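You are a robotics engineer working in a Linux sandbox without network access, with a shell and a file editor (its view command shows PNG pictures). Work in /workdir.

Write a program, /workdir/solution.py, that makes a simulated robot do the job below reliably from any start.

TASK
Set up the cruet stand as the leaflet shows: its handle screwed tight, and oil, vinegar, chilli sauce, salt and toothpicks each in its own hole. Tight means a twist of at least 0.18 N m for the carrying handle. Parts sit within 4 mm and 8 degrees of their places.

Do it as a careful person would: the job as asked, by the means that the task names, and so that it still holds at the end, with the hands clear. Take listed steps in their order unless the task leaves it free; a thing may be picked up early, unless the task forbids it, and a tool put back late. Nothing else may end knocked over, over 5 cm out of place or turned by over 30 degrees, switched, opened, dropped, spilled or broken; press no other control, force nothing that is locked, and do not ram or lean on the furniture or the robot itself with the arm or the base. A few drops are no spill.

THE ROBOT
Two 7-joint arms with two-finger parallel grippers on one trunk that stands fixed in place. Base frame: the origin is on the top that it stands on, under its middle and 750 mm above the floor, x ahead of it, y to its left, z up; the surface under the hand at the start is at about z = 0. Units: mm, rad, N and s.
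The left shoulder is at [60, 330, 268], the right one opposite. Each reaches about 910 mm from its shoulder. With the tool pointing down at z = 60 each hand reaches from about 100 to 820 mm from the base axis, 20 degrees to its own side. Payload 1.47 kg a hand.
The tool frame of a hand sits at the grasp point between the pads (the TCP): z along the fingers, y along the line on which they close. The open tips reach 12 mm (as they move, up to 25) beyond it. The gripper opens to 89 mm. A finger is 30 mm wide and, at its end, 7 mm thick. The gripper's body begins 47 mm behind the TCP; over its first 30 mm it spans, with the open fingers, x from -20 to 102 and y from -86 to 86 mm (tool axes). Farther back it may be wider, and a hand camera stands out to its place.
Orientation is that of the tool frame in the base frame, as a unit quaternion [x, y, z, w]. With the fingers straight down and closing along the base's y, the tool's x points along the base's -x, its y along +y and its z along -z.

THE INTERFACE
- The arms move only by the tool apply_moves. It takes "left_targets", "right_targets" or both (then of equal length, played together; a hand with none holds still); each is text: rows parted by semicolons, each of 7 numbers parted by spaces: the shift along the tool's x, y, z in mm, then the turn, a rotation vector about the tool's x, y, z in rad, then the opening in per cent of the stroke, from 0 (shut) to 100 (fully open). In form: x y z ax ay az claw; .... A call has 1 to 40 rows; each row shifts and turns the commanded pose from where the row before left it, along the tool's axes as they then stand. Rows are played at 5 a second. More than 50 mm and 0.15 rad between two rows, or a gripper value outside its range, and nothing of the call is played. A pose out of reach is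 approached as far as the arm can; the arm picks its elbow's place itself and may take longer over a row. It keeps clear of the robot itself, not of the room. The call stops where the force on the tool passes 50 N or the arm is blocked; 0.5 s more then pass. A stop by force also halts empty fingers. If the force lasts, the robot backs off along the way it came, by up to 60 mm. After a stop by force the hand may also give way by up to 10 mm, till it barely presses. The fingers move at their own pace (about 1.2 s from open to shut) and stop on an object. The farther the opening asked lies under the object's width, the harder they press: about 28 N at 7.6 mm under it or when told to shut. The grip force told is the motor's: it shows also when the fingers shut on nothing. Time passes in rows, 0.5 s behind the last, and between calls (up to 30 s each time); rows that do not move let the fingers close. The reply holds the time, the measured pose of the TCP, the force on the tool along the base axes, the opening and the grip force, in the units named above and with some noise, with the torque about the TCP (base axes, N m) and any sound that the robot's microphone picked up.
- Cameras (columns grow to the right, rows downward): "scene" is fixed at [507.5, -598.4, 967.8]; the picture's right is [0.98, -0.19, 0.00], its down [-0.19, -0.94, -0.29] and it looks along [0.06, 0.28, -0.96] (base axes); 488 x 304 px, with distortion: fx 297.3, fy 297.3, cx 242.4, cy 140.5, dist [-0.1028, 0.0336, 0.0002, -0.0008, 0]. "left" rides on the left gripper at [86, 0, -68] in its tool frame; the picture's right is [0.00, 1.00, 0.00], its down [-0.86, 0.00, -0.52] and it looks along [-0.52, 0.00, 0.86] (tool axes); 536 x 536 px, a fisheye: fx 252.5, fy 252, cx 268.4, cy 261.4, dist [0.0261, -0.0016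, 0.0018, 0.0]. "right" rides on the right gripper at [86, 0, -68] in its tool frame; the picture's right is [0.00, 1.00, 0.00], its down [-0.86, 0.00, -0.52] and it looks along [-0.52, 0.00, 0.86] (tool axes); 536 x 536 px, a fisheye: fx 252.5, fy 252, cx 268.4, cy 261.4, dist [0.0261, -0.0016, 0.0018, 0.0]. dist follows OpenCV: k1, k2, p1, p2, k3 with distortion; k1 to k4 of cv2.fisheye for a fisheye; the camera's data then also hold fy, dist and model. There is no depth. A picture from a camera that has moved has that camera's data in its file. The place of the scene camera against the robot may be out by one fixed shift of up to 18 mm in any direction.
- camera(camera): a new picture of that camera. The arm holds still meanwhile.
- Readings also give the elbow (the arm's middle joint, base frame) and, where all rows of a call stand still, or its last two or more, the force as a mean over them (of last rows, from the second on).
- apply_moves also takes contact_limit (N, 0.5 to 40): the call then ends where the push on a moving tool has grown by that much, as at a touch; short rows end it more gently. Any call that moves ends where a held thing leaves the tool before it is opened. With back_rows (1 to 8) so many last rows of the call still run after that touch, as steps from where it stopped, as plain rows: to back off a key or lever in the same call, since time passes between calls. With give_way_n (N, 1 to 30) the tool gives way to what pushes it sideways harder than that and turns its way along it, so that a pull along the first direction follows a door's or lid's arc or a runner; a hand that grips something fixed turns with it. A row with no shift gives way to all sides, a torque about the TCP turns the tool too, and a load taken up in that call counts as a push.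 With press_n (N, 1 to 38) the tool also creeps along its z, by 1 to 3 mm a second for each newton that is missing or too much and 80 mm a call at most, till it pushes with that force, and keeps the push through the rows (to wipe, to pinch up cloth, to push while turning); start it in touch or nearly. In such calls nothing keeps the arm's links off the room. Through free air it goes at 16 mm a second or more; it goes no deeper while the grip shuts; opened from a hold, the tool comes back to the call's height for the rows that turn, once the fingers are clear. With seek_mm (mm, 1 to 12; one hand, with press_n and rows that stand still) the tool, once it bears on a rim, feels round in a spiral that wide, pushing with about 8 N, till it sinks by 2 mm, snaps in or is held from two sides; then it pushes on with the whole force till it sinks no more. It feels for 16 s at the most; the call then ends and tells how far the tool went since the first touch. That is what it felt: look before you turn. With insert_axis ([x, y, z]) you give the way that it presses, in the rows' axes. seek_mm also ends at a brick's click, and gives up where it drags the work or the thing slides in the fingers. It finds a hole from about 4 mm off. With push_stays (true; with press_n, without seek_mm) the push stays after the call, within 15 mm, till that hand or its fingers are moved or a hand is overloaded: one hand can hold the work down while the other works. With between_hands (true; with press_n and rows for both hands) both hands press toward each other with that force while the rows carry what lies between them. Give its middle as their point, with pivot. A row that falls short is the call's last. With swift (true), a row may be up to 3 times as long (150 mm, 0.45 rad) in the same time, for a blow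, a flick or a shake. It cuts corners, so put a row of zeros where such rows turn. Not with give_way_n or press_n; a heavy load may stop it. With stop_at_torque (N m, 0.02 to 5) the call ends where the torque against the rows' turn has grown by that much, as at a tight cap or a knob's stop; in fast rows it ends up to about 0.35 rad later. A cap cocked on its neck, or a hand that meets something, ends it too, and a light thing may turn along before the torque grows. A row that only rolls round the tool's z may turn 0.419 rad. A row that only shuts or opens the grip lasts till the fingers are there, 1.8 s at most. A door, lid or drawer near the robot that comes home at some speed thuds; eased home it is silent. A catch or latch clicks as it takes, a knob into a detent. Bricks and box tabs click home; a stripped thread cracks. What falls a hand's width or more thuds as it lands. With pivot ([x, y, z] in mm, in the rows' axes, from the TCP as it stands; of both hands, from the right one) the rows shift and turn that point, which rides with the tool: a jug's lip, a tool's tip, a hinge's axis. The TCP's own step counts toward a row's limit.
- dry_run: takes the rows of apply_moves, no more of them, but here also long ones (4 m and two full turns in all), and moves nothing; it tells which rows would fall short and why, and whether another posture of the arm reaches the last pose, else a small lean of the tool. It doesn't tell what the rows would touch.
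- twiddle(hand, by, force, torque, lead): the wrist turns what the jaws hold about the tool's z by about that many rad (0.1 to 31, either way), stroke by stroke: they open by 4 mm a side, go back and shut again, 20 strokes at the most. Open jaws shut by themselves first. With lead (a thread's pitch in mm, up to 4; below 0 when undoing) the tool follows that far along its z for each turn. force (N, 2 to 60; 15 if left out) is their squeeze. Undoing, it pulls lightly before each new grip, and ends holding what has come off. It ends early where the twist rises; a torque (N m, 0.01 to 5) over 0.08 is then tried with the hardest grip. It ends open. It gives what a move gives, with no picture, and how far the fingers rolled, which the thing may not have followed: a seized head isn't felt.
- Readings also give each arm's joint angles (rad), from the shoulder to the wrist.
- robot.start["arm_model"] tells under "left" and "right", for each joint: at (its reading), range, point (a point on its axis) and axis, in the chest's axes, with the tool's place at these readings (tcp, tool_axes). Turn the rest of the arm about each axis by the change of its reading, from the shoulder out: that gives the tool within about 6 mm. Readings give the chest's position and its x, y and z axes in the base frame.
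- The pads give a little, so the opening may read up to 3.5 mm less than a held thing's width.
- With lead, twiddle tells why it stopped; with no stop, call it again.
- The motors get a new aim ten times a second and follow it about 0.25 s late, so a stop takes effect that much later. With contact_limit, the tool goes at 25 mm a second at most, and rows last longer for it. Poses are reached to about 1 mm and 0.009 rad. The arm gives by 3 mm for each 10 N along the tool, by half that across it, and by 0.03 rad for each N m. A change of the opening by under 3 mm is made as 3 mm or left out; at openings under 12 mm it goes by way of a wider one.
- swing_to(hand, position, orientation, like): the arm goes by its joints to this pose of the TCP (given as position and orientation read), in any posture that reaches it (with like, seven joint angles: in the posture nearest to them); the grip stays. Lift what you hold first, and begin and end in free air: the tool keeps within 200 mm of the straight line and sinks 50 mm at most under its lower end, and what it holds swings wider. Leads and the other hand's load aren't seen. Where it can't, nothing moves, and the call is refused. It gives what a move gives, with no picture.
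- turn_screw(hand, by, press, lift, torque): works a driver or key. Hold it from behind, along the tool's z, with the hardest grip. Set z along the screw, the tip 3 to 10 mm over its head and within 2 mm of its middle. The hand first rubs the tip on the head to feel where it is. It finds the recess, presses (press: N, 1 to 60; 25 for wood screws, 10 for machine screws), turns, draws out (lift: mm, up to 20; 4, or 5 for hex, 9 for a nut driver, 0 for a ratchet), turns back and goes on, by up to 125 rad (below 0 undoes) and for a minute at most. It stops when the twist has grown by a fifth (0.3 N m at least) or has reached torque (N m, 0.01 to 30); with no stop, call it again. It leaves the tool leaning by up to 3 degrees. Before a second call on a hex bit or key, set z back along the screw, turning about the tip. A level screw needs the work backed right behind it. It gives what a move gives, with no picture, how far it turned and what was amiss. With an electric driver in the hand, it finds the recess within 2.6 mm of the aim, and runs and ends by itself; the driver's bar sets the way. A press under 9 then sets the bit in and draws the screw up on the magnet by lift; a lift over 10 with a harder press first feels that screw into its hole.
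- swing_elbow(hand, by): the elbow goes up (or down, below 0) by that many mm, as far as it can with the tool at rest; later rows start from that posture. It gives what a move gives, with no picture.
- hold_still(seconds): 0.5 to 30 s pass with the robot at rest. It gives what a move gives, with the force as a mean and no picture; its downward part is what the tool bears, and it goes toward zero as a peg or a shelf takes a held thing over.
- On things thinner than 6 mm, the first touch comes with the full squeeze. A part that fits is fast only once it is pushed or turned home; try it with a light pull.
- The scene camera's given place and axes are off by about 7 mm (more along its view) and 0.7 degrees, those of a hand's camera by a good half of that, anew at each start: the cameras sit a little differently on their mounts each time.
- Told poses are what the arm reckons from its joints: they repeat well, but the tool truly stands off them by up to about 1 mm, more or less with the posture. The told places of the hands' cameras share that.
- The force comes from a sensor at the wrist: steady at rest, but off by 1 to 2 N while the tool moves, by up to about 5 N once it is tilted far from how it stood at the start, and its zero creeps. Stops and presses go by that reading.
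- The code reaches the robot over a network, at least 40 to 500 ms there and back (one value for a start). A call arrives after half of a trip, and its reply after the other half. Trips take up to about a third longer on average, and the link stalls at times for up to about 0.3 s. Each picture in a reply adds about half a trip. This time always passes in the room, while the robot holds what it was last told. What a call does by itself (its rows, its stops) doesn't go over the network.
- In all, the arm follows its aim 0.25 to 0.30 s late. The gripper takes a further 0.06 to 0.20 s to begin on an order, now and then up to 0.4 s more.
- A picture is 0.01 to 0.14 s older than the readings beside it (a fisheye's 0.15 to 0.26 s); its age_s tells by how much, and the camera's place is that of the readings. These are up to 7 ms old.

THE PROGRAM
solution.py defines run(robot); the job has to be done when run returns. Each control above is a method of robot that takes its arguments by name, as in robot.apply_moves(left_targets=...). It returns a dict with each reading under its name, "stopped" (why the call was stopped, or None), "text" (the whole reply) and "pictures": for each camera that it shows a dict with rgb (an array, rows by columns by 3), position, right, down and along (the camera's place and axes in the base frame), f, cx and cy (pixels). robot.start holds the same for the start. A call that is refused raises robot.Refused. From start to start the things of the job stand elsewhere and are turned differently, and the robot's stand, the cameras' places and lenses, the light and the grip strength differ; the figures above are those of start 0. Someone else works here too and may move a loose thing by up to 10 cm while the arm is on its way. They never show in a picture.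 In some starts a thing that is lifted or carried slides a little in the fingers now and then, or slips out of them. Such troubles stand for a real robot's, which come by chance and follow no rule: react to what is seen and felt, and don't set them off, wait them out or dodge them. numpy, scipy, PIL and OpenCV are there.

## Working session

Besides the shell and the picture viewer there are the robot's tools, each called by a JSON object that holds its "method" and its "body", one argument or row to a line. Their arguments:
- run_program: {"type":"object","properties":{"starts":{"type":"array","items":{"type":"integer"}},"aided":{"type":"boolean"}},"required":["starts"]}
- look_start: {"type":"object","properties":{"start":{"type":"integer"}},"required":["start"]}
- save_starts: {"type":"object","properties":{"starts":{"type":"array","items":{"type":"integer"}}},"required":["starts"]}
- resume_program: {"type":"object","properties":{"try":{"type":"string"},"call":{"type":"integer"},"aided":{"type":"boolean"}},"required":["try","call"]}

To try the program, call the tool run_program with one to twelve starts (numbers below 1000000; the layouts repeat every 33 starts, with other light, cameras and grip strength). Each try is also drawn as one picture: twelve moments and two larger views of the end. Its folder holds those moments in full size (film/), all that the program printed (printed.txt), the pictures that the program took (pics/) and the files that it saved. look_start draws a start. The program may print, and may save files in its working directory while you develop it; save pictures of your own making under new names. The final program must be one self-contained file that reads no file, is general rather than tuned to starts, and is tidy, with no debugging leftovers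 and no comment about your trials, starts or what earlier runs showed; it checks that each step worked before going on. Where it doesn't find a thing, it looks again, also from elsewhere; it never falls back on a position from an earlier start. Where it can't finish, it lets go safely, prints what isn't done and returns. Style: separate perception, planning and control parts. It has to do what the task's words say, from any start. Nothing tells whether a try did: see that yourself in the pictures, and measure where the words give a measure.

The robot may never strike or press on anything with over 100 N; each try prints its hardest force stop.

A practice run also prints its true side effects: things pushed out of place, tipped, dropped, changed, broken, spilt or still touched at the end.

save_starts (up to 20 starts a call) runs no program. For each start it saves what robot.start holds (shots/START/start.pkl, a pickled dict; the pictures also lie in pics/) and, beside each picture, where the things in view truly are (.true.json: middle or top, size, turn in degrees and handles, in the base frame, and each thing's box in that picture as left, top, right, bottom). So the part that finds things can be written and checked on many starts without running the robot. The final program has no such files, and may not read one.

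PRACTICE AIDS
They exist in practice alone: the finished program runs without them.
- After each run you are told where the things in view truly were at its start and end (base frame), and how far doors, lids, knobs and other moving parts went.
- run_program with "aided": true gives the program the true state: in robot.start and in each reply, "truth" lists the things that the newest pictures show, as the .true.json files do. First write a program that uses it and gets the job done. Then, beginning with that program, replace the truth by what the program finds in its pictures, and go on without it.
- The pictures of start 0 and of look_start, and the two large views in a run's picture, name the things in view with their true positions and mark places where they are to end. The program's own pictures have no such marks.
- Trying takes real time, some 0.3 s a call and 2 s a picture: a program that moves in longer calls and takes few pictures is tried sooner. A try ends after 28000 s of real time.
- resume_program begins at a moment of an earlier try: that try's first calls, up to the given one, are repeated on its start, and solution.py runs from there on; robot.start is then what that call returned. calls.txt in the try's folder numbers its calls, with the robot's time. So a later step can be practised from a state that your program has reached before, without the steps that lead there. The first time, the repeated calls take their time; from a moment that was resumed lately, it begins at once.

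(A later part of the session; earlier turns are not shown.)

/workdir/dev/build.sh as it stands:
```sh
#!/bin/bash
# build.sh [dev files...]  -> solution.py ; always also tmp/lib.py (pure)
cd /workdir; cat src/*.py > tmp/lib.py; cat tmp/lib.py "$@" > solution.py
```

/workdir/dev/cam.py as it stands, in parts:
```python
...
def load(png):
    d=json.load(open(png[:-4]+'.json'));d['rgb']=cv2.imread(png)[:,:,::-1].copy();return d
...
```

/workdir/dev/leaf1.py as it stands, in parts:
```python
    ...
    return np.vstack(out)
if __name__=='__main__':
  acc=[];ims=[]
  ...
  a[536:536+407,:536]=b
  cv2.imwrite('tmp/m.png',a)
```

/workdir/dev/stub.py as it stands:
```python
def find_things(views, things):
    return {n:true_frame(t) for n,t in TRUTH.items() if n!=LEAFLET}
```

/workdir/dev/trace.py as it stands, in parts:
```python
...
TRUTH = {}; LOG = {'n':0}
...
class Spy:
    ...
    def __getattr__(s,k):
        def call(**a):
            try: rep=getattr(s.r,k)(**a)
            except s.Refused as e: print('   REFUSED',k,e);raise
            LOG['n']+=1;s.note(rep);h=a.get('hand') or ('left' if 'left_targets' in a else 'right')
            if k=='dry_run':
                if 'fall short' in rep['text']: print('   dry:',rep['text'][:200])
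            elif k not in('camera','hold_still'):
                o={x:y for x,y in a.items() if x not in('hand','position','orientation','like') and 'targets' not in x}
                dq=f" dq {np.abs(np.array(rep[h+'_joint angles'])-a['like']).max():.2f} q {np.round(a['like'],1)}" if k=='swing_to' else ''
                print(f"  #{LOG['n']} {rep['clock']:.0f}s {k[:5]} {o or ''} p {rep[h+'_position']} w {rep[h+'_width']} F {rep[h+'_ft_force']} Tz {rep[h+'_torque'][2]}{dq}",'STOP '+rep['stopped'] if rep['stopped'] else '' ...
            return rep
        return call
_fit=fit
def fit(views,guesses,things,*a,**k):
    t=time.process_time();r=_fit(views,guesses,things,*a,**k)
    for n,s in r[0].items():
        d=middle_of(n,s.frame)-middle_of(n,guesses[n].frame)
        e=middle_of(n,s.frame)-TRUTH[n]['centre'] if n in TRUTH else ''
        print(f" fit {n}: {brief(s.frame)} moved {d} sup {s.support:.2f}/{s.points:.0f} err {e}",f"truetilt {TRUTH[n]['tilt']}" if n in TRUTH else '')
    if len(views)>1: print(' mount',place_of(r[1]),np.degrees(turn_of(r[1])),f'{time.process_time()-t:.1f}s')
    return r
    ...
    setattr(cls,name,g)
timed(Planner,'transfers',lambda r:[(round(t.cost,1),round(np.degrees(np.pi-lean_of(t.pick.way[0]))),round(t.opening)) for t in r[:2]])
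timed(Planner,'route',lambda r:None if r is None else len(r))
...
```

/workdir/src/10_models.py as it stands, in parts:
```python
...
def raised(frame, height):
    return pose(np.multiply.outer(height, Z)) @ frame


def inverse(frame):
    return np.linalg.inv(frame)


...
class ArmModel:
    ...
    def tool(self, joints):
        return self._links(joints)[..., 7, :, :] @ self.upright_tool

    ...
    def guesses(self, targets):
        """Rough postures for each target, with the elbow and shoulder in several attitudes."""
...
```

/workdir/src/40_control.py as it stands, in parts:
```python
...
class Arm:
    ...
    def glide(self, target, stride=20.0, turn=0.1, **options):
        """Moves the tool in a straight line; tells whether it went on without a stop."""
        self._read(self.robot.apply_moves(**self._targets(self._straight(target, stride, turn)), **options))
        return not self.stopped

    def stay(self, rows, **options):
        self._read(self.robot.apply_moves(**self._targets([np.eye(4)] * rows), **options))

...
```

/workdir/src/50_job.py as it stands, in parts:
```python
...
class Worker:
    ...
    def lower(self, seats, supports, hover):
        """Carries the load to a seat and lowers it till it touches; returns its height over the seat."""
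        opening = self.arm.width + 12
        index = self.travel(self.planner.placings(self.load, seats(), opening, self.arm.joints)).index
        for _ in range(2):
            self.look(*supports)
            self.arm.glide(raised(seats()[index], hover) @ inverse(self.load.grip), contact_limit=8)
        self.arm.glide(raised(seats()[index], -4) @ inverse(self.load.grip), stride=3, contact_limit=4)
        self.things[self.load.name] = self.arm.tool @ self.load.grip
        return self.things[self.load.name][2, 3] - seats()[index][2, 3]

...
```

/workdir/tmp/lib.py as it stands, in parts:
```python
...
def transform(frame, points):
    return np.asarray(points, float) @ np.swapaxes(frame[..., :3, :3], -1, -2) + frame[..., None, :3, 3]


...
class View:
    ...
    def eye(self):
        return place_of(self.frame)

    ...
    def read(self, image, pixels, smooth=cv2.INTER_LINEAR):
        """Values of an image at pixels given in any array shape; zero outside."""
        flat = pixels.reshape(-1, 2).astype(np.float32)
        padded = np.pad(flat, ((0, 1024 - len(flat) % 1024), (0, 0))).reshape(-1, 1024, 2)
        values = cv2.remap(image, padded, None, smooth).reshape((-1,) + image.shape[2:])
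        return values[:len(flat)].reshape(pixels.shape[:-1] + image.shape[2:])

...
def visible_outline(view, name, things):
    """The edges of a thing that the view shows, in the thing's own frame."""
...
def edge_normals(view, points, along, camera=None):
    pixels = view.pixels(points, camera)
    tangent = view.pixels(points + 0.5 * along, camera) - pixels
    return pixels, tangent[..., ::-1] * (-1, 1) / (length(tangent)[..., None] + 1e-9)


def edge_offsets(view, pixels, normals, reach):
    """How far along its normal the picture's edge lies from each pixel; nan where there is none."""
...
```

{"method": "run_program", "body": {
  "starts": [1],
  "aided": true
}}

```text
start 1: the program crashed; ended at 78 s after 45 calls; force stops 0; side effects: none; picture: runs/010_start1/film.png
truly, at the start (base frame, mm): cruet base middle [510.0, 390.0, 37.0], turned -37.0 degrees; cruet plate middle [680.0, 254.0, 10.0], turned -133.0 degrees; olive oil cruet middle [304.0, 374.0, 63.0], turned -42.0 degrees; vinegar cruet middle [462.0, 262.0, 63.0], turned 38.0 degrees; chilli sauce cruet middle [430.0, 522.0, 48.0], turned -154.0 degrees; salt shaker middle [355.0, 501.0, 35.0], turned -110.0 degrees; toothpick holder middle [433.0, 623.0, 38.0], turned 96.0 degrees; carrying handle middle [380.0, 302.0, 14.0], turned -155.0 degrees; leaflet middle [271.0, 88.0, 133.0], turned 130.0 degrees
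truly, at the end (base frame, mm): cruet base middle [510.0, 390.0, 37.0], turned -37.0 degrees; cruet plate middle [680.0, 315.0, 10.0], turned -131.0 degrees; vinegar cruet middle [462.0, 262.0, 63.0], turned 38.0 degrees; chilli sauce cruet middle [430.0, 522.0, 48.0], turned -154.0 degrees; salt shaker middle [355.0, 501.0, 35.0], turned -110.0 degrees; toothpick holder middle [433.0, 623.0, 38.0], turned 96.0 degrees; carrying handle middle [380.0, 302.0, 14.0], turned -155.0 degrees; leaflet middle [271.0, 88.0, 133.0], turned 130.0 degrees
2/765 err [ 0.5  0.5 -1.1] truetilt 0
 fit vinegar: [462.7 263.4  -0.2] yaw 35.2 lean 0.0 moved [ 0.7  1.4 -0.2] sup 0.72/1139 err [ 0.7  1.4 -1.5] truetilt 0
 fit chilli sauce: [430.8 523.4   0. ] yaw -150.7 lean 0.1 moved [0.8 1.4 0. ] sup 0.80/1108 err [ 0.8  1.4 -1.2] truetilt 0
 fit salt: [354.6 502.1   0.1] yaw -107.5 lean 0.0 moved [-0.4  1.1  0.1] sup 0.79/907 err [-0.4  1.1  0.1] truetilt 0
 fit toothpicks: [434.1 623.5   0.6] yaw 93.5 lean 0.0 moved [1.1 0.5 0.6] sup 0.72/858 err [1.1 0.5 0.6] truetilt 0
 fit handle: [430.8 327.2  13.6] yaw -154.6 lean 90.0 moved [ 1.1  1.5 -0.2] sup 0.67/869 err [ 1.1  1.5 -0.4] truetilt 90
 mount [-1.1  0.7 10.8] [-0.4  0.5 -0.1] 3.3s
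 transfers 0.9s [(np.float64(7.0), 0, 54), (np.float64(7.0), 0, 54)]
 route 0.0s 1
  #33 56s swing  p [603.9, 339.6, 176.9] w 88.7 F [0.0, 0.0, 0.0] Tz 0.01 dq 0.02 q [ 2.  -0.9 -1.7  1.8 -0.9  1.3 -2.5]  
  #34 58s swing  p [680.9, 255.9, 180.0] w 88.7 F [0.2, -0.5, 0.1] Tz 0.01 dq 0.03 q [ 2.6 -0.9 -2.   1.3 -0.8  1.4 -2.6]  
  #36 60s apply  p [680.7, 254.8, 179.8] w 53.9 F [0.0, 0.1, 0.2] Tz 0.01  
 fit plate: [680.3 255.3  -0.4] yaw -132.5 lean 0.1 moved [-0.8  0.1 -0. ] sup 0.94/354 err [ 0.3  1.3 -0.4] truetilt 0
  #39 67s apply {'contact_limit': 8} p [680.6, 255.6, 80.1] w 53.9 F [-0.2, -0.3, 0.2] Tz 0.02  
 fit plate: [681.  255.2  -0.4] yaw -131.6 lean 0.1 moved [ 0.7 -0.1  0. ] sup 0.09/322 err [  1.  -59.8  -0.4] truetilt 0
  #42 70s apply  p [681.4, 255.5, 79.1] w 53.9 F [0.1, -0.1, 0.3] Tz 0.01  
  #43 72s apply {'contact_limit': 8} p [680.4, 254.8, 35.0] w 53.9 F [-0.1, -0.3, 0.3] Tz 0.01  
  #44 74s apply  p [680.3, 255.1, 35.0] w 0.0 F [-0.2, -0.1, 0.1] Tz 0.01  
  #45 78s apply  p [681.3, 253.9, 180.6] w 0.0 F [0.1, -0.1, 0.2] Tz 0.02  
Traceback (most recent call last):
  File "solution.py", line 1088, in run
    def run(robot): _run(Spy(robot))
                    ~~~~^^^^^^^^^^^^
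  File "solution.py", line 1032, in run
    worker.pick_up(PLATE, seats(), [0.0])
    ~~~~~~~~~~~~~~^^^^^^^^^^^^^^^^^^^^^^^
  File "solution.py", line 999, in pick_up
    self.check_load()
    ~~~~~~~~~~~~~~~^^
  File "solution.py", line 935, in check_load
    raise Setback(f"the {name} slipped out of the fingers")
<run_path>.Setback: the plate slipped out of the fingers
```

{"method": "run_program", "body": {
  "starts": [38],
  "aided": true
}}

```text
start 38: the program ran to its end; ended at 163 s after 108 calls; force stops 0; side effects: cr handle is still touched; picture: runs/011_start38/film.png
truly, at the start (base frame, mm): cruet base middle [484.0, -249.0, 37.0], turned -61.0 degrees; cruet plate middle [267.0, -414.0, 10.0], turned -129.0 degrees; olive oil cruet middle [755.0, -282.0, 63.0], turned -174.0 degrees; vinegar cruet middle [672.0, -232.0, 63.0], turned 174.0 degrees; chilli sauce cruet middle [633.0, -356.0, 48.0], turned 122.0 degrees; salt shaker middle [436.0, -429.0, 35.0], turned -118.0 degrees; toothpick holder middle [637.0, -153.0, 38.0], turned 157.0 degrees; carrying handle middle [586.0, -421.0, 14.0], turned -31.0 degrees; leaflet middle [256.0, -76.0, 133.0], turned 61.0 degrees
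truly, at the end (base frame, mm): cruet base middle [483.0, -249.0, 37.0], turned -61.0 degrees; cruet plate middle [483.0, -250.0, 62.0], turned -66.0 degrees; olive oil cruet middle [755.0, -282.0, 63.0], turned -174.0 degrees; vinegar cruet middle [672.0, -232.0, 63.0], turned 174.0 degrees; chilli sauce cruet middle [633.0, -356.0, 48.0], turned 122.0 degrees; salt shaker middle [436.0, -429.0, 35.0], turned -118.0 degrees; toothpick holder middle [637.0, -153.0, 38.0], turned 157.0 degrees; carrying handle middle [483.0, -250.0, 127.0], turned -79.0 degrees; leaflet middle [256.0, -76.0, 133.0], turned 61.0 degrees
 #85 134s swing  p [535.6, -426.2, 172.7] w 39.4 F [-0.3, 0.3, -0.4] Tz -0.03 dq 0.02 q [ 1.7 -0.8 -1.8  1.8 -0.2  1.3 -1.9]  
  #86 135s swing  p [541.5, -424.1, 179.6] w 39.4 F [0.6, 0.4, -0.2] Tz -0.01 dq 0.01 q [ 1.7 -0.5 -1.7  2.  -0.6  1.1 -1.9]  
  #88 137s apply  p [541.4, -424.1, 179.6] w 57.5 F [-0.2, 0.0, -0.2] Tz -0.01  
 fit handle: [ 541.1 -424.1   -0. ] yaw 0.0 lean 0.0 moved [-0.4  0.1 -0. ] sup 0.79/105 err [-0.9 -0.1 -0. ] truetilt 0
  #91 140s apply {'contact_limit': 8} p [541.2, -423.7, 151.5] w 57.5 F [0.1, 0.0, 0.0] Tz 0.0  
 fit handle: [ 541.4 -424.3    0. ] yaw 0.0 lean 0.0 moved [ 0.3 -0.2  0. ] sup 0.76/115 err [-0.6 -0.3  0. ] truetilt 0
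  #94 142s apply  p [541.5, -424.9, 151.7] w 57.5 F [-0.1, 0.1, -0.2] Tz 0.0  
  #95 145s apply {'contact_limit': 8} p [541.8, -423.8, 107.6] w 57.5 F [0.0, 0.0, -0.4] Tz -0.01  
  #96 147s apply  p [541.7, -423.8, 107.6] w 27.5 F [0.0, 0.0, -0.1] Tz -0.01  
  #97 149s apply  p [541.2, -424.0, 180.6] w 27.5 F [-0.3, -0.1, -1.0] Tz -0.01  
 fit handle: [ 540.7 -423.8   72.6] yaw 0.1 lean 0.4 moved [-0.1  0.3 -0. ] sup 0.92/108 err [-0.2 -0.2 -0.4] truetilt 0
 route 0.0s 1
  #100 152s swing  p [482.6, -250.2, 263.8] w 27.5 F [-0.1, 0.0, -0.8] Tz -0.01 dq 0.02 q [ 1.6 -0.5 -1.2  2.1 -0.5  1.3 -1.7]  
 fit base: [ 481.9 -250.    -0.2] yaw -63.4 lean 0.0 moved [-0.6 -0.6  0. ] sup 0.50/32 err [-1.1 -1.  -0.5] truetilt 0
 fit plate: [ 481.7 -249.1   61.7] yaw -63.7 lean 0.2 moved [-0.9 -0.  -0.2] sup 0.32/300 err [-1.3  1.   9.7] truetilt 0
 fit handle: [ 482.6 -250.5  156.5] yaw 14.9 lean 0.1 moved [0.1 0.2 0.4] sup 0.88/108 err [-0.4 -0.5  0.5] truetilt 0
  #104 159s apply {'contact_limit': 8} p [481.4, -248.3, 189.8] w 27.5 F [-0.2, 0.0, -0.9] Tz -0.01  
 fit base: [ 482.7 -252.    -0.2] yaw -64.1 lean 0.0 moved [ 0.8 -2.   0. ] sup 0.42/24 err [-0.3 -3.  -0.5] truetilt 0
 fit plate: [ 481.4 -248.4   61.6] yaw -64.9 lean 0.2 moved [-0.3  0.7 -0.1] sup 0.30/231 err [-1.6  1.7  9.6] truetilt 0
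 fit handle: [ 482.  -249.    82.5] yaw 11.5 lean 0.2 moved [ 0.2 -0.4 -0.1] sup 0.86/108 err [-0.1 -0.1  0.5] truetilt 0
  #107 161s apply {'contact_limit': 8} p [482.9, -250.9, 189.0] w 27.5 F [-0.1, -0.1, -0.3] Tz -0.02  
  #108 163s apply {'contact_limit': 4} p [483.0, -250.5, 180.0] w 27.5 F [0.1, 0.1, 0.4] Tz -0.01 STOP stopped in row 5 (right hand): the force on the tool changed by as much as was asked; the commanded pose now lies on the row's line, as far along as the tool got 
handle 10.86735942927541
```

```bash
cd /workdir; cut -c1-190 runs/011_start38/printed.txt | head -75
```

```text
 route 0.0s 1
  #1 6s swing  p [399.6, 260.5, 430.2] w 88.7 F [-0.2, 0.2, 0.0] Tz 0.0 dq 0.01 q [ 0.2 -0.4  0.   1.8  0.   1.7 -2.2]  
 route 0.0s 1
  #2 8s swing  p [272.1, -517.6, 332.3] w 88.7 F [-0.1, 0.2, -0.1] Tz -0.01 dq 0.03 q [ 0.6 -1.1 -0.8  2.2 -0.6  1.9 -2. ]  
 route 0.0s 1
  #5 11s swing  p [390.2, -586.8, 306.4] w 88.7 F [-0.2, 0.3, -0.4] Tz -0.02 dq 0.01 q [ 1.  -0.8 -1.3  1.8 -0.5  1.7 -1.8]  
  #6 12s swing  p [477.0, -680.8, 332.8] w 88.7 F [0.3, -0.1, 0.0] Tz 0.0 dq 0.04 q [ 1.5 -0.6 -1.8  1.4 -0.4  1.6 -1.5]  
 route 0.0s 1
  #9 16s swing  p [599.9, -580.1, 334.2] w 88.7 F [0.2, -0.1, -0.6] Tz 0.0 dq 0.01 q [ 2.  -0.7 -2.   1.2 -0.5  1.6 -1. ]  
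  #10 17s swing  p [691.2, -430.8, 332.9] w 88.7 F [-0.1, -0.2, 0.1] Tz 0.0 dq 0.01 q [ 2.4 -0.7 -2.1  1.  -0.6  1.6 -0.4]  
 route 0.0s 1
  #13 21s swing  p [577.2, -298.7, 606.0] w 88.7 F [0.2, -0.7, 0.1] Tz 0.05 dq 0.06 q [ 1.6 -0.1 -1.4  1.1 -0.2  1.5 -0.1]  
  #14 22s swing  p [636.1, -138.8, 331.3] w 88.7 F [-0.2, -0.7, -0.3] Tz 0.0 dq 0.01 q [ 0.8  0.4 -0.7  1.3  0.3  1.4  0.2]  
 route 0.0s 1
  #17 25s swing  p [541.8, -212.8, 349.5] w 88.7 F [0.2, -0.2, -0.3] Tz 0.0 dq 0.06 q [ 0.8  0.  -0.6  1.7  0.1  1.4 -0.4]  
  #18 27s swing  p [431.3, -249.7, 332.5] w 88.7 F [-0.1, -0.1, -0.4] Tz -0.01 dq 0.00 q [ 0.8 -0.4 -0.5  2.1 -0.1  1.3 -1. ]  
 route 0.0s 1
  #21 31s swing  p [495.6, -252.4, 161.4] w 88.7 F [0.2, 0.2, 0.1] Tz 0.0 dq 0.08 q [ 0.8  0.  -0.6  2.2  0.   0.9  0.4]  
 route 0.0s 1
  #24 36s swing  p [484.9, -237.0, 161.6] w 88.7 F [-0.1, -0.2, -0.2] Tz 0.0 dq 0.04 q [ 0.8 -0.  -0.5  2.3 -0.1  0.9 -1.3]  
 route 0.0s 1
  #27 39s swing  p [482.8, -252.0, 205.5] w 88.7 F [0.2, -0.2, -0.1] Tz -0.01 dq 0.04 q [ 1.2 -0.3 -0.9  2.3 -0.3  1.  -2. ]  
  #28 40s swing  p [472.1, -251.0, 161.5] w 88.7 F [0.1, -0.1, 0.2] Tz -0.01 dq 0.01 q [ 1.6 -0.5 -1.4  2.3 -0.6  1.  -2.7]  
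 fit base: [ 483.5 -249.3   -0.1] yaw -60.9 lean 0.0 moved [-0.5 -0.3 -0.1] sup 0.75/2145 err [-0.5 -0.3 -0.3] truetilt 0
 fit plate: [ 266.4 -414.1   -0.5] yaw -129.2 lean 0.0 moved [-0.6 -0.1 -0.5] sup 0.93/1689 err [-0.6 -0.1 -0.5] truetilt 0
 fit oil: [ 755.  -282.     0.2] yaw -175.6 lean 0.0 moved [0.  0.  0.2] sup 0.76/751 err [ 0.  0. -1.] truetilt 0
 fit vinegar: [ 672.3 -232.5   -0. ] yaw 172.0 lean 0.0 moved [ 0.3 -0.5 -0. ] sup 0.75/1013 err [ 0.3 -0.5 -1.3] truetilt 0
 fit chilli sauce: [ 633.6 -356.6   -0. ] yaw 122.6 lean 0.0 moved [ 0.5 -0.5 -0. ] sup 0.80/712 err [ 0.5 -0.5 -1.3] truetilt 0
 fit salt: [ 436.1 -428.9    0.2] yaw -117.6 lean 0.0 moved [0.1 0.1 0.2] sup 0.83/999 err [0.1 0.1 0.2] truetilt 0
 fit toothpicks: [ 636.8 -152.6    0.3] yaw 157.2 lean 0.0 moved [-0.2  0.4  0.3] sup 0.85/695 err [-0.2  0.4  0.3] truetilt 0
 fit handle: [ 539.2 -393.5   13.7] yaw -31.0 lean 90.0 moved [ 0.4 -0.8 -0.1] sup 0.76/904 err [ 0.4 -0.8 -0.3] truetilt 90
 mount [ 0.4 -0.5  1.5] [-0.1  0.5  0. ] 2.7s
 transfers 1.4s [(np.float64(14.8), 0, 54), (np.float64(15.3), 0, 54)]
 route 0.0s 1
  #31 49s swing  p [352.6, -321.2, 165.8] w 88.7 F [0.0, 0.2, -0.1] Tz 0.0 dq 0.04 q [ 1.3 -1.1 -1.1  2.5 -0.8  1.5 -0.8]  
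  #32 52s swing  p [266.6, -414.2, 179.8] w 88.7 F [0.0, -0.2, -0.3] Tz -0.01 dq 0.08 q [ 0.9 -1.7 -0.9  2.8 -0.9  1.9  1.1]  
  #34 54s apply  p [266.7, -414.1, 179.8] w 54.1 F [0.0, -0.1, -0.2] Tz 0.0  
 fit plate: [ 267.3 -414.    -0.7] yaw -129.2 lean 0.0 moved [ 0.8  0.1 -0.3] sup 0.95/354 err [ 0.3 -0.  -0.7] truetilt 0
  #37 60s apply {'contact_limit': 8} p [267.1, -413.7, 79.1] w 54.1 F [0.0, 0.0, -0.1] Tz 0.0  
 fit plate: [ 267.1 -414.1   -0.3] yaw -129.1 lean 0.0 moved [-0.1 -0.1  0.4] sup 0.93/316 err [ 0.1 -0.1 -0.3] truetilt 0
  #40 62s apply  p [267.2, -413.6, 79.4] w 54.1 F [-0.1, -0.1, -0.1] Tz -0.01  
  #41 64s apply {'contact_limit': 8} p [266.5, -414.4, 34.4] w 54.1 F [-0.1, 0.2, -0.2] Tz 0.0  
  #42 66s apply  p [266.5, -414.4, 34.6] w 22.8 F [-0.1, 0.1, 0.0] Tz 0.03  
  #43 69s apply  p [265.7, -415.0, 180.4] w 22.1 F [-0.2, 0.0, -1.2] Tz -0.01  
 fit plate: [ 266.5 -414.6  144.5] yaw -128.7 lean 1.0 moved [ 0.1  0.  -0.6] sup 0.31/249 err [ 0.3  0.4 -0.5] truetilt 0
 route 0.0s 1
  #46 72s swing  p [360.1, -330.6, 169.7] w 22.1 F [0.0, 0.0, -1.5] Tz -0.01 dq 0.07 q [ 1.3 -1.  -1.1  2.5 -0.8  1.5  0.4]  
  #47 74s swing  p [484.0, -249.7, 179.9] w 22.1 F [-0.2, -0.1, -1.5] Tz -0.01 dq 0.05 q [ 1.7 -0.5 -1.4  2.2 -0.6  1.1 -0.1]  
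 fit base: [ 481.7 -249.9   -0.2] yaw -60.9 lean 0.0 moved [-1.7 -0.6 -0.2] sup 0.52/151 err [-2.3 -0.9 -0.5] truetilt 0
 fit plate: [ 483.3 -249.5  145.3] yaw -61.7 lean 0.6 moved [0.1 0.1 1. ] sup 0.25/281 err [0.2 0.4 0.3] truetilt 1
  #51 79s apply {'contact_limit': 8} p [482.4, -250.1, 116.1] w 22.1 F [-0.3, -0.2, -1.4] Tz 0.01  
 fit base: [ 482.5 -249.4   -0.3] yaw -60.3 lean 0.0 moved [ 0.8  0.5 -0. ] sup 0.48/162 err [-1.5 -0.4 -0.5] truetilt 0
 fit plate: [ 482.3 -249.9   82.1] yaw -61.5 lean 1.0 moved [ 0.2 -0.2  0.4] sup 0.28/279 err [0.2 1.  0.1] truetilt 1
  #54 81s apply {'contact_limit': 8} p [483.4, -248.9, 116.2] w 22.1 F [-0.1, 0.1, -1.3] Tz -0.01  
  #55 84s apply {'contact_limit': 4} p [483.1, -249.0, 96.1] w 22.1 F [0.1, 0.2, -1.2] Tz -0.01 STOP stopped in row 9 (right hand): the force on the tool changed by as much as was asked; the
plate 20.13504695324066
  #56 85s apply  p [483.2, -249.0, 96.2] w 33.7 F [-0.2, -0.1, -0.2] Tz -0.01  
  #57 89s apply {'contact_limit': 8} p [483.4, -249.3, 180.2] w 33.7 F [0.0, -0.3, -0.2] Tz -0.01  
 transfers 1.1s [(np.float64(6.7), 20, 57), (np.float64(6.7), 20, 57)]
 route 0.0s 1
  #58 92s swing  p [583.1, -340.9, 226.7] w 33.7 F [-0.1, -0.1, -0.4] Tz 0.0 dq 0.01 q [ 2.1 -0.7 -1.8  1.7 -0.5  1.4  0.2]  
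  #59 93s swing  p [621.4, -443.3, 180.1] w 33.7 F [-0.3, 0.2, -0.4] Tz -0.02 dq 0.01 q [ 2.4 -0.9 -2.2  1.1 -0.5  1.7  0.6]  
  #61 95s apply  p [621.3, -443.1, 180.2] w 57.5 F [-0.3, 0.3, -0.4] Tz -0.01  
 fit handle: [ 539.1 -393.2   13.6] yaw -31.4 lean 90.0 moved [-0.3 -0.  -0.1] sup 0.65/141 err [ 0.1 -0.8 -0.4] truetilt 90
  #64 101s apply {'contact_limit': 8} p [620.8, -442.4, 77.0] w 57.5 F [-0.5, 0.0, -0.1] Tz -0.02  
 fit handle: [ 539.1 -393.3   13.6] yaw -31.3 lean 90.0 moved [-0.  -0.1 -0. ] sup 0.60/137 err [ 0.1 -0.9 -0.4] truetilt 90
  #67 103s apply  p [620.7, -442.5, 76.7] w 57.5 F [-0.4, 0.1, -0.3] Tz -0.01  
  #68 106s apply {'contact_limit': 8} p [621.2, -443.3, 31.3] w 57.5 F [-0.4, 0.2, -0.4] Tz -0.01  
  #69 107s apply  p [621.2, -443.3, 31.6] w 27.9 F [-0.4, 0.0, 0.0] Tz -0.01  
  #70 111s apply  p [621.4, -443.4, 179.5] w 27.9 F [-0.6, 0.3, -1.3] Tz -0.01  
 fit handle: [ 538.7 -393.5  161.2] yaw -31.3 lean 89.9 moved [-0.6 -0.   0.1] sup 0.73/74 err [-0.3 -0.  -0.7] truetilt 90
 route 0.0s 1
  #73 114s swing  p [571.9, -436.1, 153.7] w 27.9 F [-0.6, 0.1, -1.2] Tz -0.06 dq 0.04 q [ 2.  -1.  -2.1  1.4 -0.2  1.6 -0.6]  
  #74 117s swing  p [541.1, -441.9, 191.9] w 27.9 F [-0.6, -0.7, -0.8] Tz -0.09 dq 0.05 q [ 1.7 -1.1 -1.9  1.6  0.2  1.5 -1.9]  
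 fit handle: [ 540.8 -424.2   95. ] yaw 89.9 lean 0.4 moved [-0.5  0.4  0. ] sup 0.86/74 err [-0.   0.2 -0. ] truetilt 0
```

View /workdir/runs/011_start38/film.png

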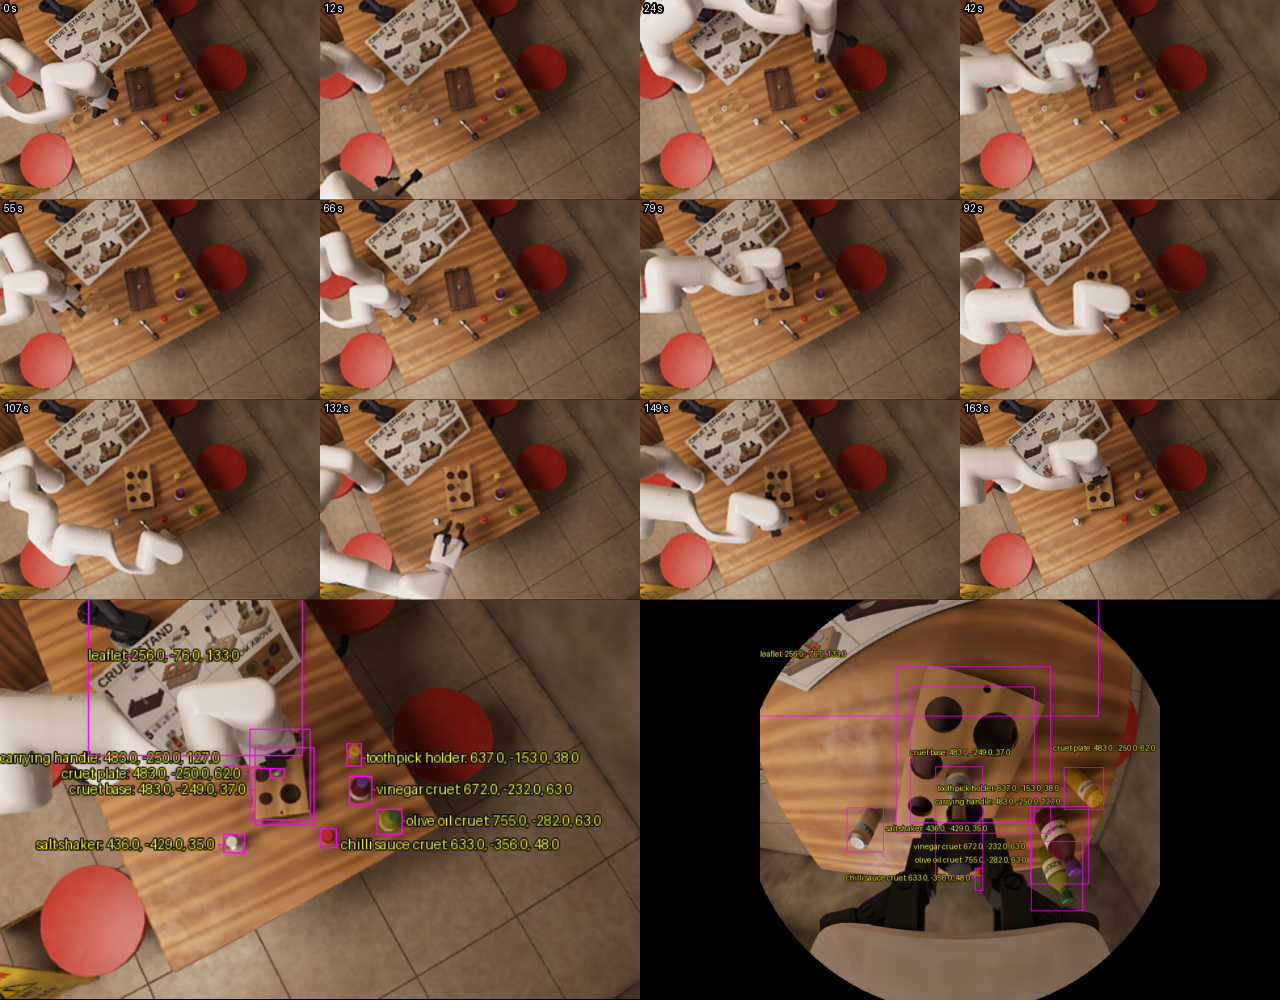

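```bash
cd /workdir; python3 - <<'E'
s=open('src/50_job.py').read()
s=s.replace('''        self.arm.glide(raised(seats()[index], -4) @ inverse(self.load.grip), stride=3, contact_limit=4)
''','''        self.arm.feel_down(raised(seats()[index], -4) @ inverse(self.load.grip))
''')
open('src/50_job.py','w').write(s)
s=open('src/40_control.py').read()
s=s.replace('''    def stay(self''','''    def feel_down(self, target):
        """Lowers the tool toward the target until something stops it; a brief rub doesn't."""
        for _ in range(6):
            height = self.tool[2, 3]
            self.glide(target, stride=2.5, contact_limit=4)
            if self.tool[2, 3] < target[2, 3] + 5.5 or self.tool[2, 3] > height - 1.5:
                return

    def stay(self''')
open('src/40_control.py','w').write(s)
s=open('dev/trace.py').read()
s=s.replace("_fit=fit\n","""_View=View;VIEWS=[]
class View(_View):
    def __init__(s,picture,balls,mount=np.eye(4)):
        super().__init__(picture,balls,mount);s.n=len(VIEWS);VIEWS.append(0)
        p=dict(picture);p['rgb']=cv2.imencode('.png',np.asarray(p['rgb']))[1]
        pickle.dump(dict(pic=p,balls=balls,mount=mount,truth=dict(TRUTH),call=LOG['n']),open(f'view{s.n:03d}.pkl','wb'))
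FITS=[]
_fit=fit
""").replace("    for n,s in r[0].items():","""    FITS.append(dict(views=[v.n for v in views],guesses={n:tuple(g) for n,g in guesses.items()},things=dict(things),a=a,k=k,res={n:tuple(s) for n,s in r[0].items()},mount=r[1]));pickle.dump(FITS,open('fits.pkl','wb'))
    for n,s in r[0].items():""").replace('f" fit {n}:','f" fit{len(FITS)-1} {n}:').replace("'STOP '+rep['stopped'] if","'STOP '+rep['stopped'].replace('the force on the tool changed by as much as was asked','touch')[:70] if").replace("round(t.cost,1)","round(float(t.cost),1)")
open('dev/trace.py','w').write(s)
E
dev/build.sh dev/trace.py dev/stub.py
```

```text
(no output)
```

{"method": "run_program", "body": {
  "starts": [38],
  "aided": true
}}

```text
start 38: the program ran to its end; ended at 168 s after 111 calls; force stops 0; side effects: cr handle is still touched; picture: runs/012_start38/film.png
truly, at the start (base frame, mm): cruet base middle [484.0, -249.0, 37.0], turned -61.0 degrees; cruet plate middle [267.0, -414.0, 10.0], turned -129.0 degrees; olive oil cruet middle [755.0, -282.0, 63.0], turned -174.0 degrees; vinegar cruet middle [672.0, -232.0, 63.0], turned 174.0 degrees; chilli sauce cruet middle [633.0, -356.0, 48.0], turned 122.0 degrees; salt shaker middle [436.0, -429.0, 35.0], turned -118.0 degrees; toothpick holder middle [637.0, -153.0, 38.0], turned 157.0 degrees; carrying handle middle [586.0, -421.0, 14.0], turned -31.0 degrees; leaflet middle [256.0, -76.0, 133.0], turned 61.0 degrees
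truly, at the end (base frame, mm): cruet base middle [482.0, -249.0, 37.0], turned -61.0 degrees; cruet plate middle [482.0, -250.0, 62.0], turned -67.0 degrees; olive oil cruet middle [755.0, -282.0, 63.0], turned -174.0 degrees; vinegar cruet middle [672.0, -232.0, 63.0], turned 174.0 degrees; chilli sauce cruet middle [633.0, -356.0, 48.0], turned 122.0 degrees; salt shaker middle [436.0, -429.0, 35.0], turned -118.0 degrees; toothpick holder middle [637.0, -153.0, 38.0], turned 157.0 degrees; carrying handle middle [483.0, -251.0, 128.0], turned -75.0 degrees; leaflet middle [256.0, -76.0, 133.0], turned 61.0 degrees
1.8 -0.2  1.3 -1.2]  
  #88 140s swing  p [542.0, -423.9, 180.4] w 39.4 F [0.1, 0.3, 0.1] Tz -0.01 dq 0.01 q [ 1.7 -0.5 -1.7  2.  -0.6  1.1 -0.6]  
  #90 142s apply  p [541.3, -424.0, 180.2] w 57.5 F [-0.2, 0.0, 0.0] Tz -0.01  
 fit11 handle: [ 541.8 -423.8   -0. ] yaw 0.0 lean 0.0 moved [ 0.5  0.  -0. ] sup 0.72/106 err [-0.2  0.2 -0. ] truetilt 0
  #93 145s apply {'contact_limit': 8} p [541.9, -423.4, 151.4] w 57.5 F [-0.2, 0.1, -0.1] Tz -0.01  
 fit12 handle: [ 541.9 -423.8   -0. ] yaw 0.0 lean 0.0 moved [ 0.1  0.  -0. ] sup 0.66/116 err [-0.1  0.2 -0. ] truetilt 0
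  #96 147s apply  p [541.8, -423.6, 151.4] w 57.5 F [-0.1, 0.0, 0.0] Tz -0.01  
  #97 150s apply {'contact_limit': 8} p [542.4, -424.2, 107.0] w 57.5 F [-0.1, 0.0, -0.1] Tz -0.01  
  #98 151s apply  p [542.3, -424.1, 106.9] w 27.5 F [-0.3, 0.1, 0.0] Tz -0.01  
  #99 153s apply  p [541.8, -424.5, 180.9] w 27.5 F [0.1, 0.0, -1.2] Tz -0.01  
 fit13 handle: [ 541.7 -423.6   73.9] yaw 0.2 lean 0.4 moved [0.2 0.1 0.3] sup 0.83/109 err [-0.4  0.  -0.1] truetilt 0
 route 0.0s 1
  #102 157s swing  p [482.9, -248.6, 263.3] w 27.5 F [-0.2, 0.1, -0.9] Tz -0.01 dq 0.01 q [ 1.6 -0.5 -1.2  2.1 -0.5  1.3 -0.4]  
 fit14 base: [ 482.8 -250.8    0. ] yaw -62.4 lean 0.1 moved [-0.3 -2.  -0. ] sup 0.40/77 err [ 0.7 -1.8 -0.2] truetilt 0
 fit14 plate: [ 482.2 -249.7   52.1] yaw -66.7 lean 0.3 moved [-1.  -0.7 -0.4] sup 0.93/331 err [0.2 0.3 0.1] truetilt 0
 fit14 handle: [ 482.7 -248.4  156.7] yaw 14.4 lean 0.4 moved [-0.  -0.1  0.2] sup 0.78/109 err [-0.2  0.2  0.7] truetilt 0
  #106 162s apply {'contact_limit': 8} p [482.8, -251.2, 188.7] w 27.5 F [0.0, -0.2, -0.6] Tz -0.01  
 fit15 base: [ 482.8 -251.7   -0.1] yaw -61.0 lean 0.1 moved [ 0.  -0.9 -0.1] sup 0.45/74 err [ 0.7 -2.7 -0.3] truetilt 0
 fit15 plate: [ 482.1 -249.7   51.8] yaw -66.7 lean 0.2 moved [-0.1 -0.  -0.2] sup 0.95/302 err [ 0.   0.3 -0.2] truetilt 0
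 fit15 handle: [ 482.2 -251.6   82.4] yaw 13.0 lean 0.3 moved [-0.   0.1 -0. ] sup 0.76/109 err [-0.6  0.5  0.4] truetilt 1
  #109 164s apply {'contact_limit': 8} p [482.9, -251.3, 188.8] w 27.5 F [-0.1, 0.3, -0.7] Tz -0.01  
  #110 166s apply {'contact_limit': 4} p [482.3, -250.2, 179.0] w 27.5 F [-0.5, 1.1, -1.3] Tz -0.02 STOP stopped in row 6 (right hand): touch; the commanded pose now lies on t 
  #111 168s apply {'contact_limit': 4} p [482.4, -251.2, 179.5] w 27.5 F [-0.4, 0.3, -0.1] Tz -0.02 STOP stopped in row 2 (right hand): touch; the commanded pose now lies on t 
handle 11.076380049332727
```

```bash
cd /workdir; sed -n '/^ fit2 /,/^ transfers/p' runs/012_start38/printed.txt | cut -c1-170
cat > dev/replay.py <<'E'
import sys;sys.path[:0]=['/workdir/dev','/workdir/tmp']
import lib;from lib import *
import pickle,glob
np.set_printoptions(precision=2,suppress=True,linewidth=200)
def rundir(n): return glob.glob(f'/workdir/runs/{int(n):03d}_*')[0] if str(n).isdigit() else n
def vdata(run,n): return pickle.load(open(f'{rundir(run)}/view{n:03d}.pkl','rb'))
def view(run,n,mount=None):
    d=vdata(run,n);p=dict(d['pic']);p['rgb']=cv2.imdecode(p['rgb'],1);v=View(p,d['balls'],d['mount'] if mount is None else mount);v.rgb=p['rgb'];v.truth=d['truth'];return v
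def fits(run): return pickle.load(open(f'{rundir(run)}/fits.pkl','rb'))
def overlay(v,things,names,z=2,g=.75):
    im=cv2.resize(np.uint8(255*(v.rgb[:,:,::-1]/255)**g),None,fx=z,fy=z,interpolation=cv2.INTER_CUBIC)
    for n in names:
        l,a=visible_outline(v,n,things)
        if not len(l): continue
        px,nn=edge_normals(v,transform(things[n],l),a@things[n][:3,:3].T);o=edge_offsets(v,px,nn,2)
        for p,k in zip(px,o): cv2.circle(im,tuple(np.int32(((p+.5)*z-.5)*8)),10,(0,255,0) if abs(k)<1 else (255,0,255),-1,cv2.LINE_AA,3)
    return im
def show_fit(run,i,z=2):
    f=fits(run)[i];th=f['things']|{n:r[0] for n,r in f['res'].items()}
    return [overlay(view(run,n,vdata(run,n)['mount']@f['mount']),th,list(f['res']),z) for n in f['views']]
if __name__=='__main__':
    ims=[im for i in sys.argv[2:] for im in show_fit(sys.argv[1],int(i))]
    ims=[im[:860,40:-40] for im in ims]
    cv2.imwrite('tmp/m.png',np.hstack(ims))
E
python3 dev/replay.py 12 4 5
```

```text
 fit2 plate: [ 267.4 -414.4   -0.3] yaw -129.2 lean 0.1 moved [ 0.1 -0.2  0.4] sup 0.94/317 err [ 0.4 -0.4 -0.3] truetilt 0
  #40 62s apply  p [267.4, -414.6, 79.4] w 54.1 F [-0.1, -0.1, 0.0] Tz 0.0  
  #41 65s apply {'contact_limit': 8} p [267.9, -414.0, 34.9] w 54.1 F [0.0, 0.1, -0.1] Tz -0.01  
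  #42 67s apply  p [267.7, -413.9, 34.8] w 23.1 F [-0.2, -0.1, 0.1] Tz 0.01  
  #43 70s apply  p [267.3, -413.7, 180.7] w 22.1 F [0.1, 0.0, -1.3] Tz -0.01  
 fit3 plate: [ 267.4 -414.   145. ] yaw -129.6 lean 1.1 moved [ 0.2  0.1 -0.2] sup 0.29/250 err [ 0.2 -0.9  0. ] truetilt 0
 route 0.0s 1
  #46 73s swing  p [360.3, -329.5, 169.9] w 22.1 F [-0.2, -0.2, -1.1] Tz -0.01 dq 0.07 q [ 1.3 -1.1 -1.1  2.5 -0.8  1.5  0.4]  
  #47 75s swing  p [483.4, -248.5, 180.0] w 22.1 F [0.0, 0.0, -1.4] Tz -0.01 dq 0.04 q [ 1.7 -0.5 -1.4  2.2 -0.6  1.1 -0.1]  
 fit4 base: [ 482.1 -250.    -0.1] yaw -60.9 lean 0.1 moved [-1.4 -0.5 -0.1] sup 0.50/153 err [-1.9 -1.  -0.4] truetilt 0
 fit4 plate: [ 483.1 -249.1  145.4] yaw -61.8 lean 0.2 moved [-0.1  0.   0.4] sup 0.25/279 err [ 0.1 -0.1  0.4] truetilt 1
  #51 80s apply {'contact_limit': 8} p [482.5, -249.3, 116.2] w 22.1 F [-0.2, 0.0, -1.2] Tz 0.0  
 fit5 base: [ 483.  -248.8    0. ] yaw -60.7 lean 0.1 moved [0.9 1.2 0.2] sup 0.51/161 err [-1.   0.2 -0.2] truetilt 0
 fit5 plate: [ 482.6 -249.5   82.1] yaw -61.2 lean 1.0 moved [0.1 0.2 0.6] sup 0.30/280 err [0.5 0.4 0.1] truetilt 1
  #54 82s apply {'contact_limit': 8} p [483.8, -249.2, 116.0] w 22.1 F [0.0, -0.2, -1.5] Tz -0.01  
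  #55 85s apply {'contact_limit': 4} p [483.2, -248.7, 96.3] w 22.1 F [-0.1, -0.1, -1.2] Tz -0.01 STOP stopped in row 10 (right hand): touch; the commanded pose now lies 
  #56 87s apply {'contact_limit': 4} p [483.4, -248.5, 86.7] w 22.1 F [0.3, 0.2, 0.0] Tz -0.03 STOP stopped in row 7 (right hand): touch; the commanded pose now lies on t
  #57 88s apply {'contact_limit': 4} p [483.4, -248.5, 86.7] w 22.1 F [-0.3, -0.4, 0.5] Tz 0.01 STOP stopped in row 3 (right hand): touch; the commanded pose now lies on 
plate 10.490032053315375
  #58 89s apply  p [483.4, -248.5, 86.7] w 33.7 F [0.1, -0.1, -0.2] Tz -0.01  
  #59 93s apply {'contact_limit': 8} p [483.3, -249.1, 180.6] w 33.7 F [-0.1, 0.2, -0.3] Tz -0.02  
 transfers 1.1s [(6.7, 20, 57), (6.7, 20, 57)]
```

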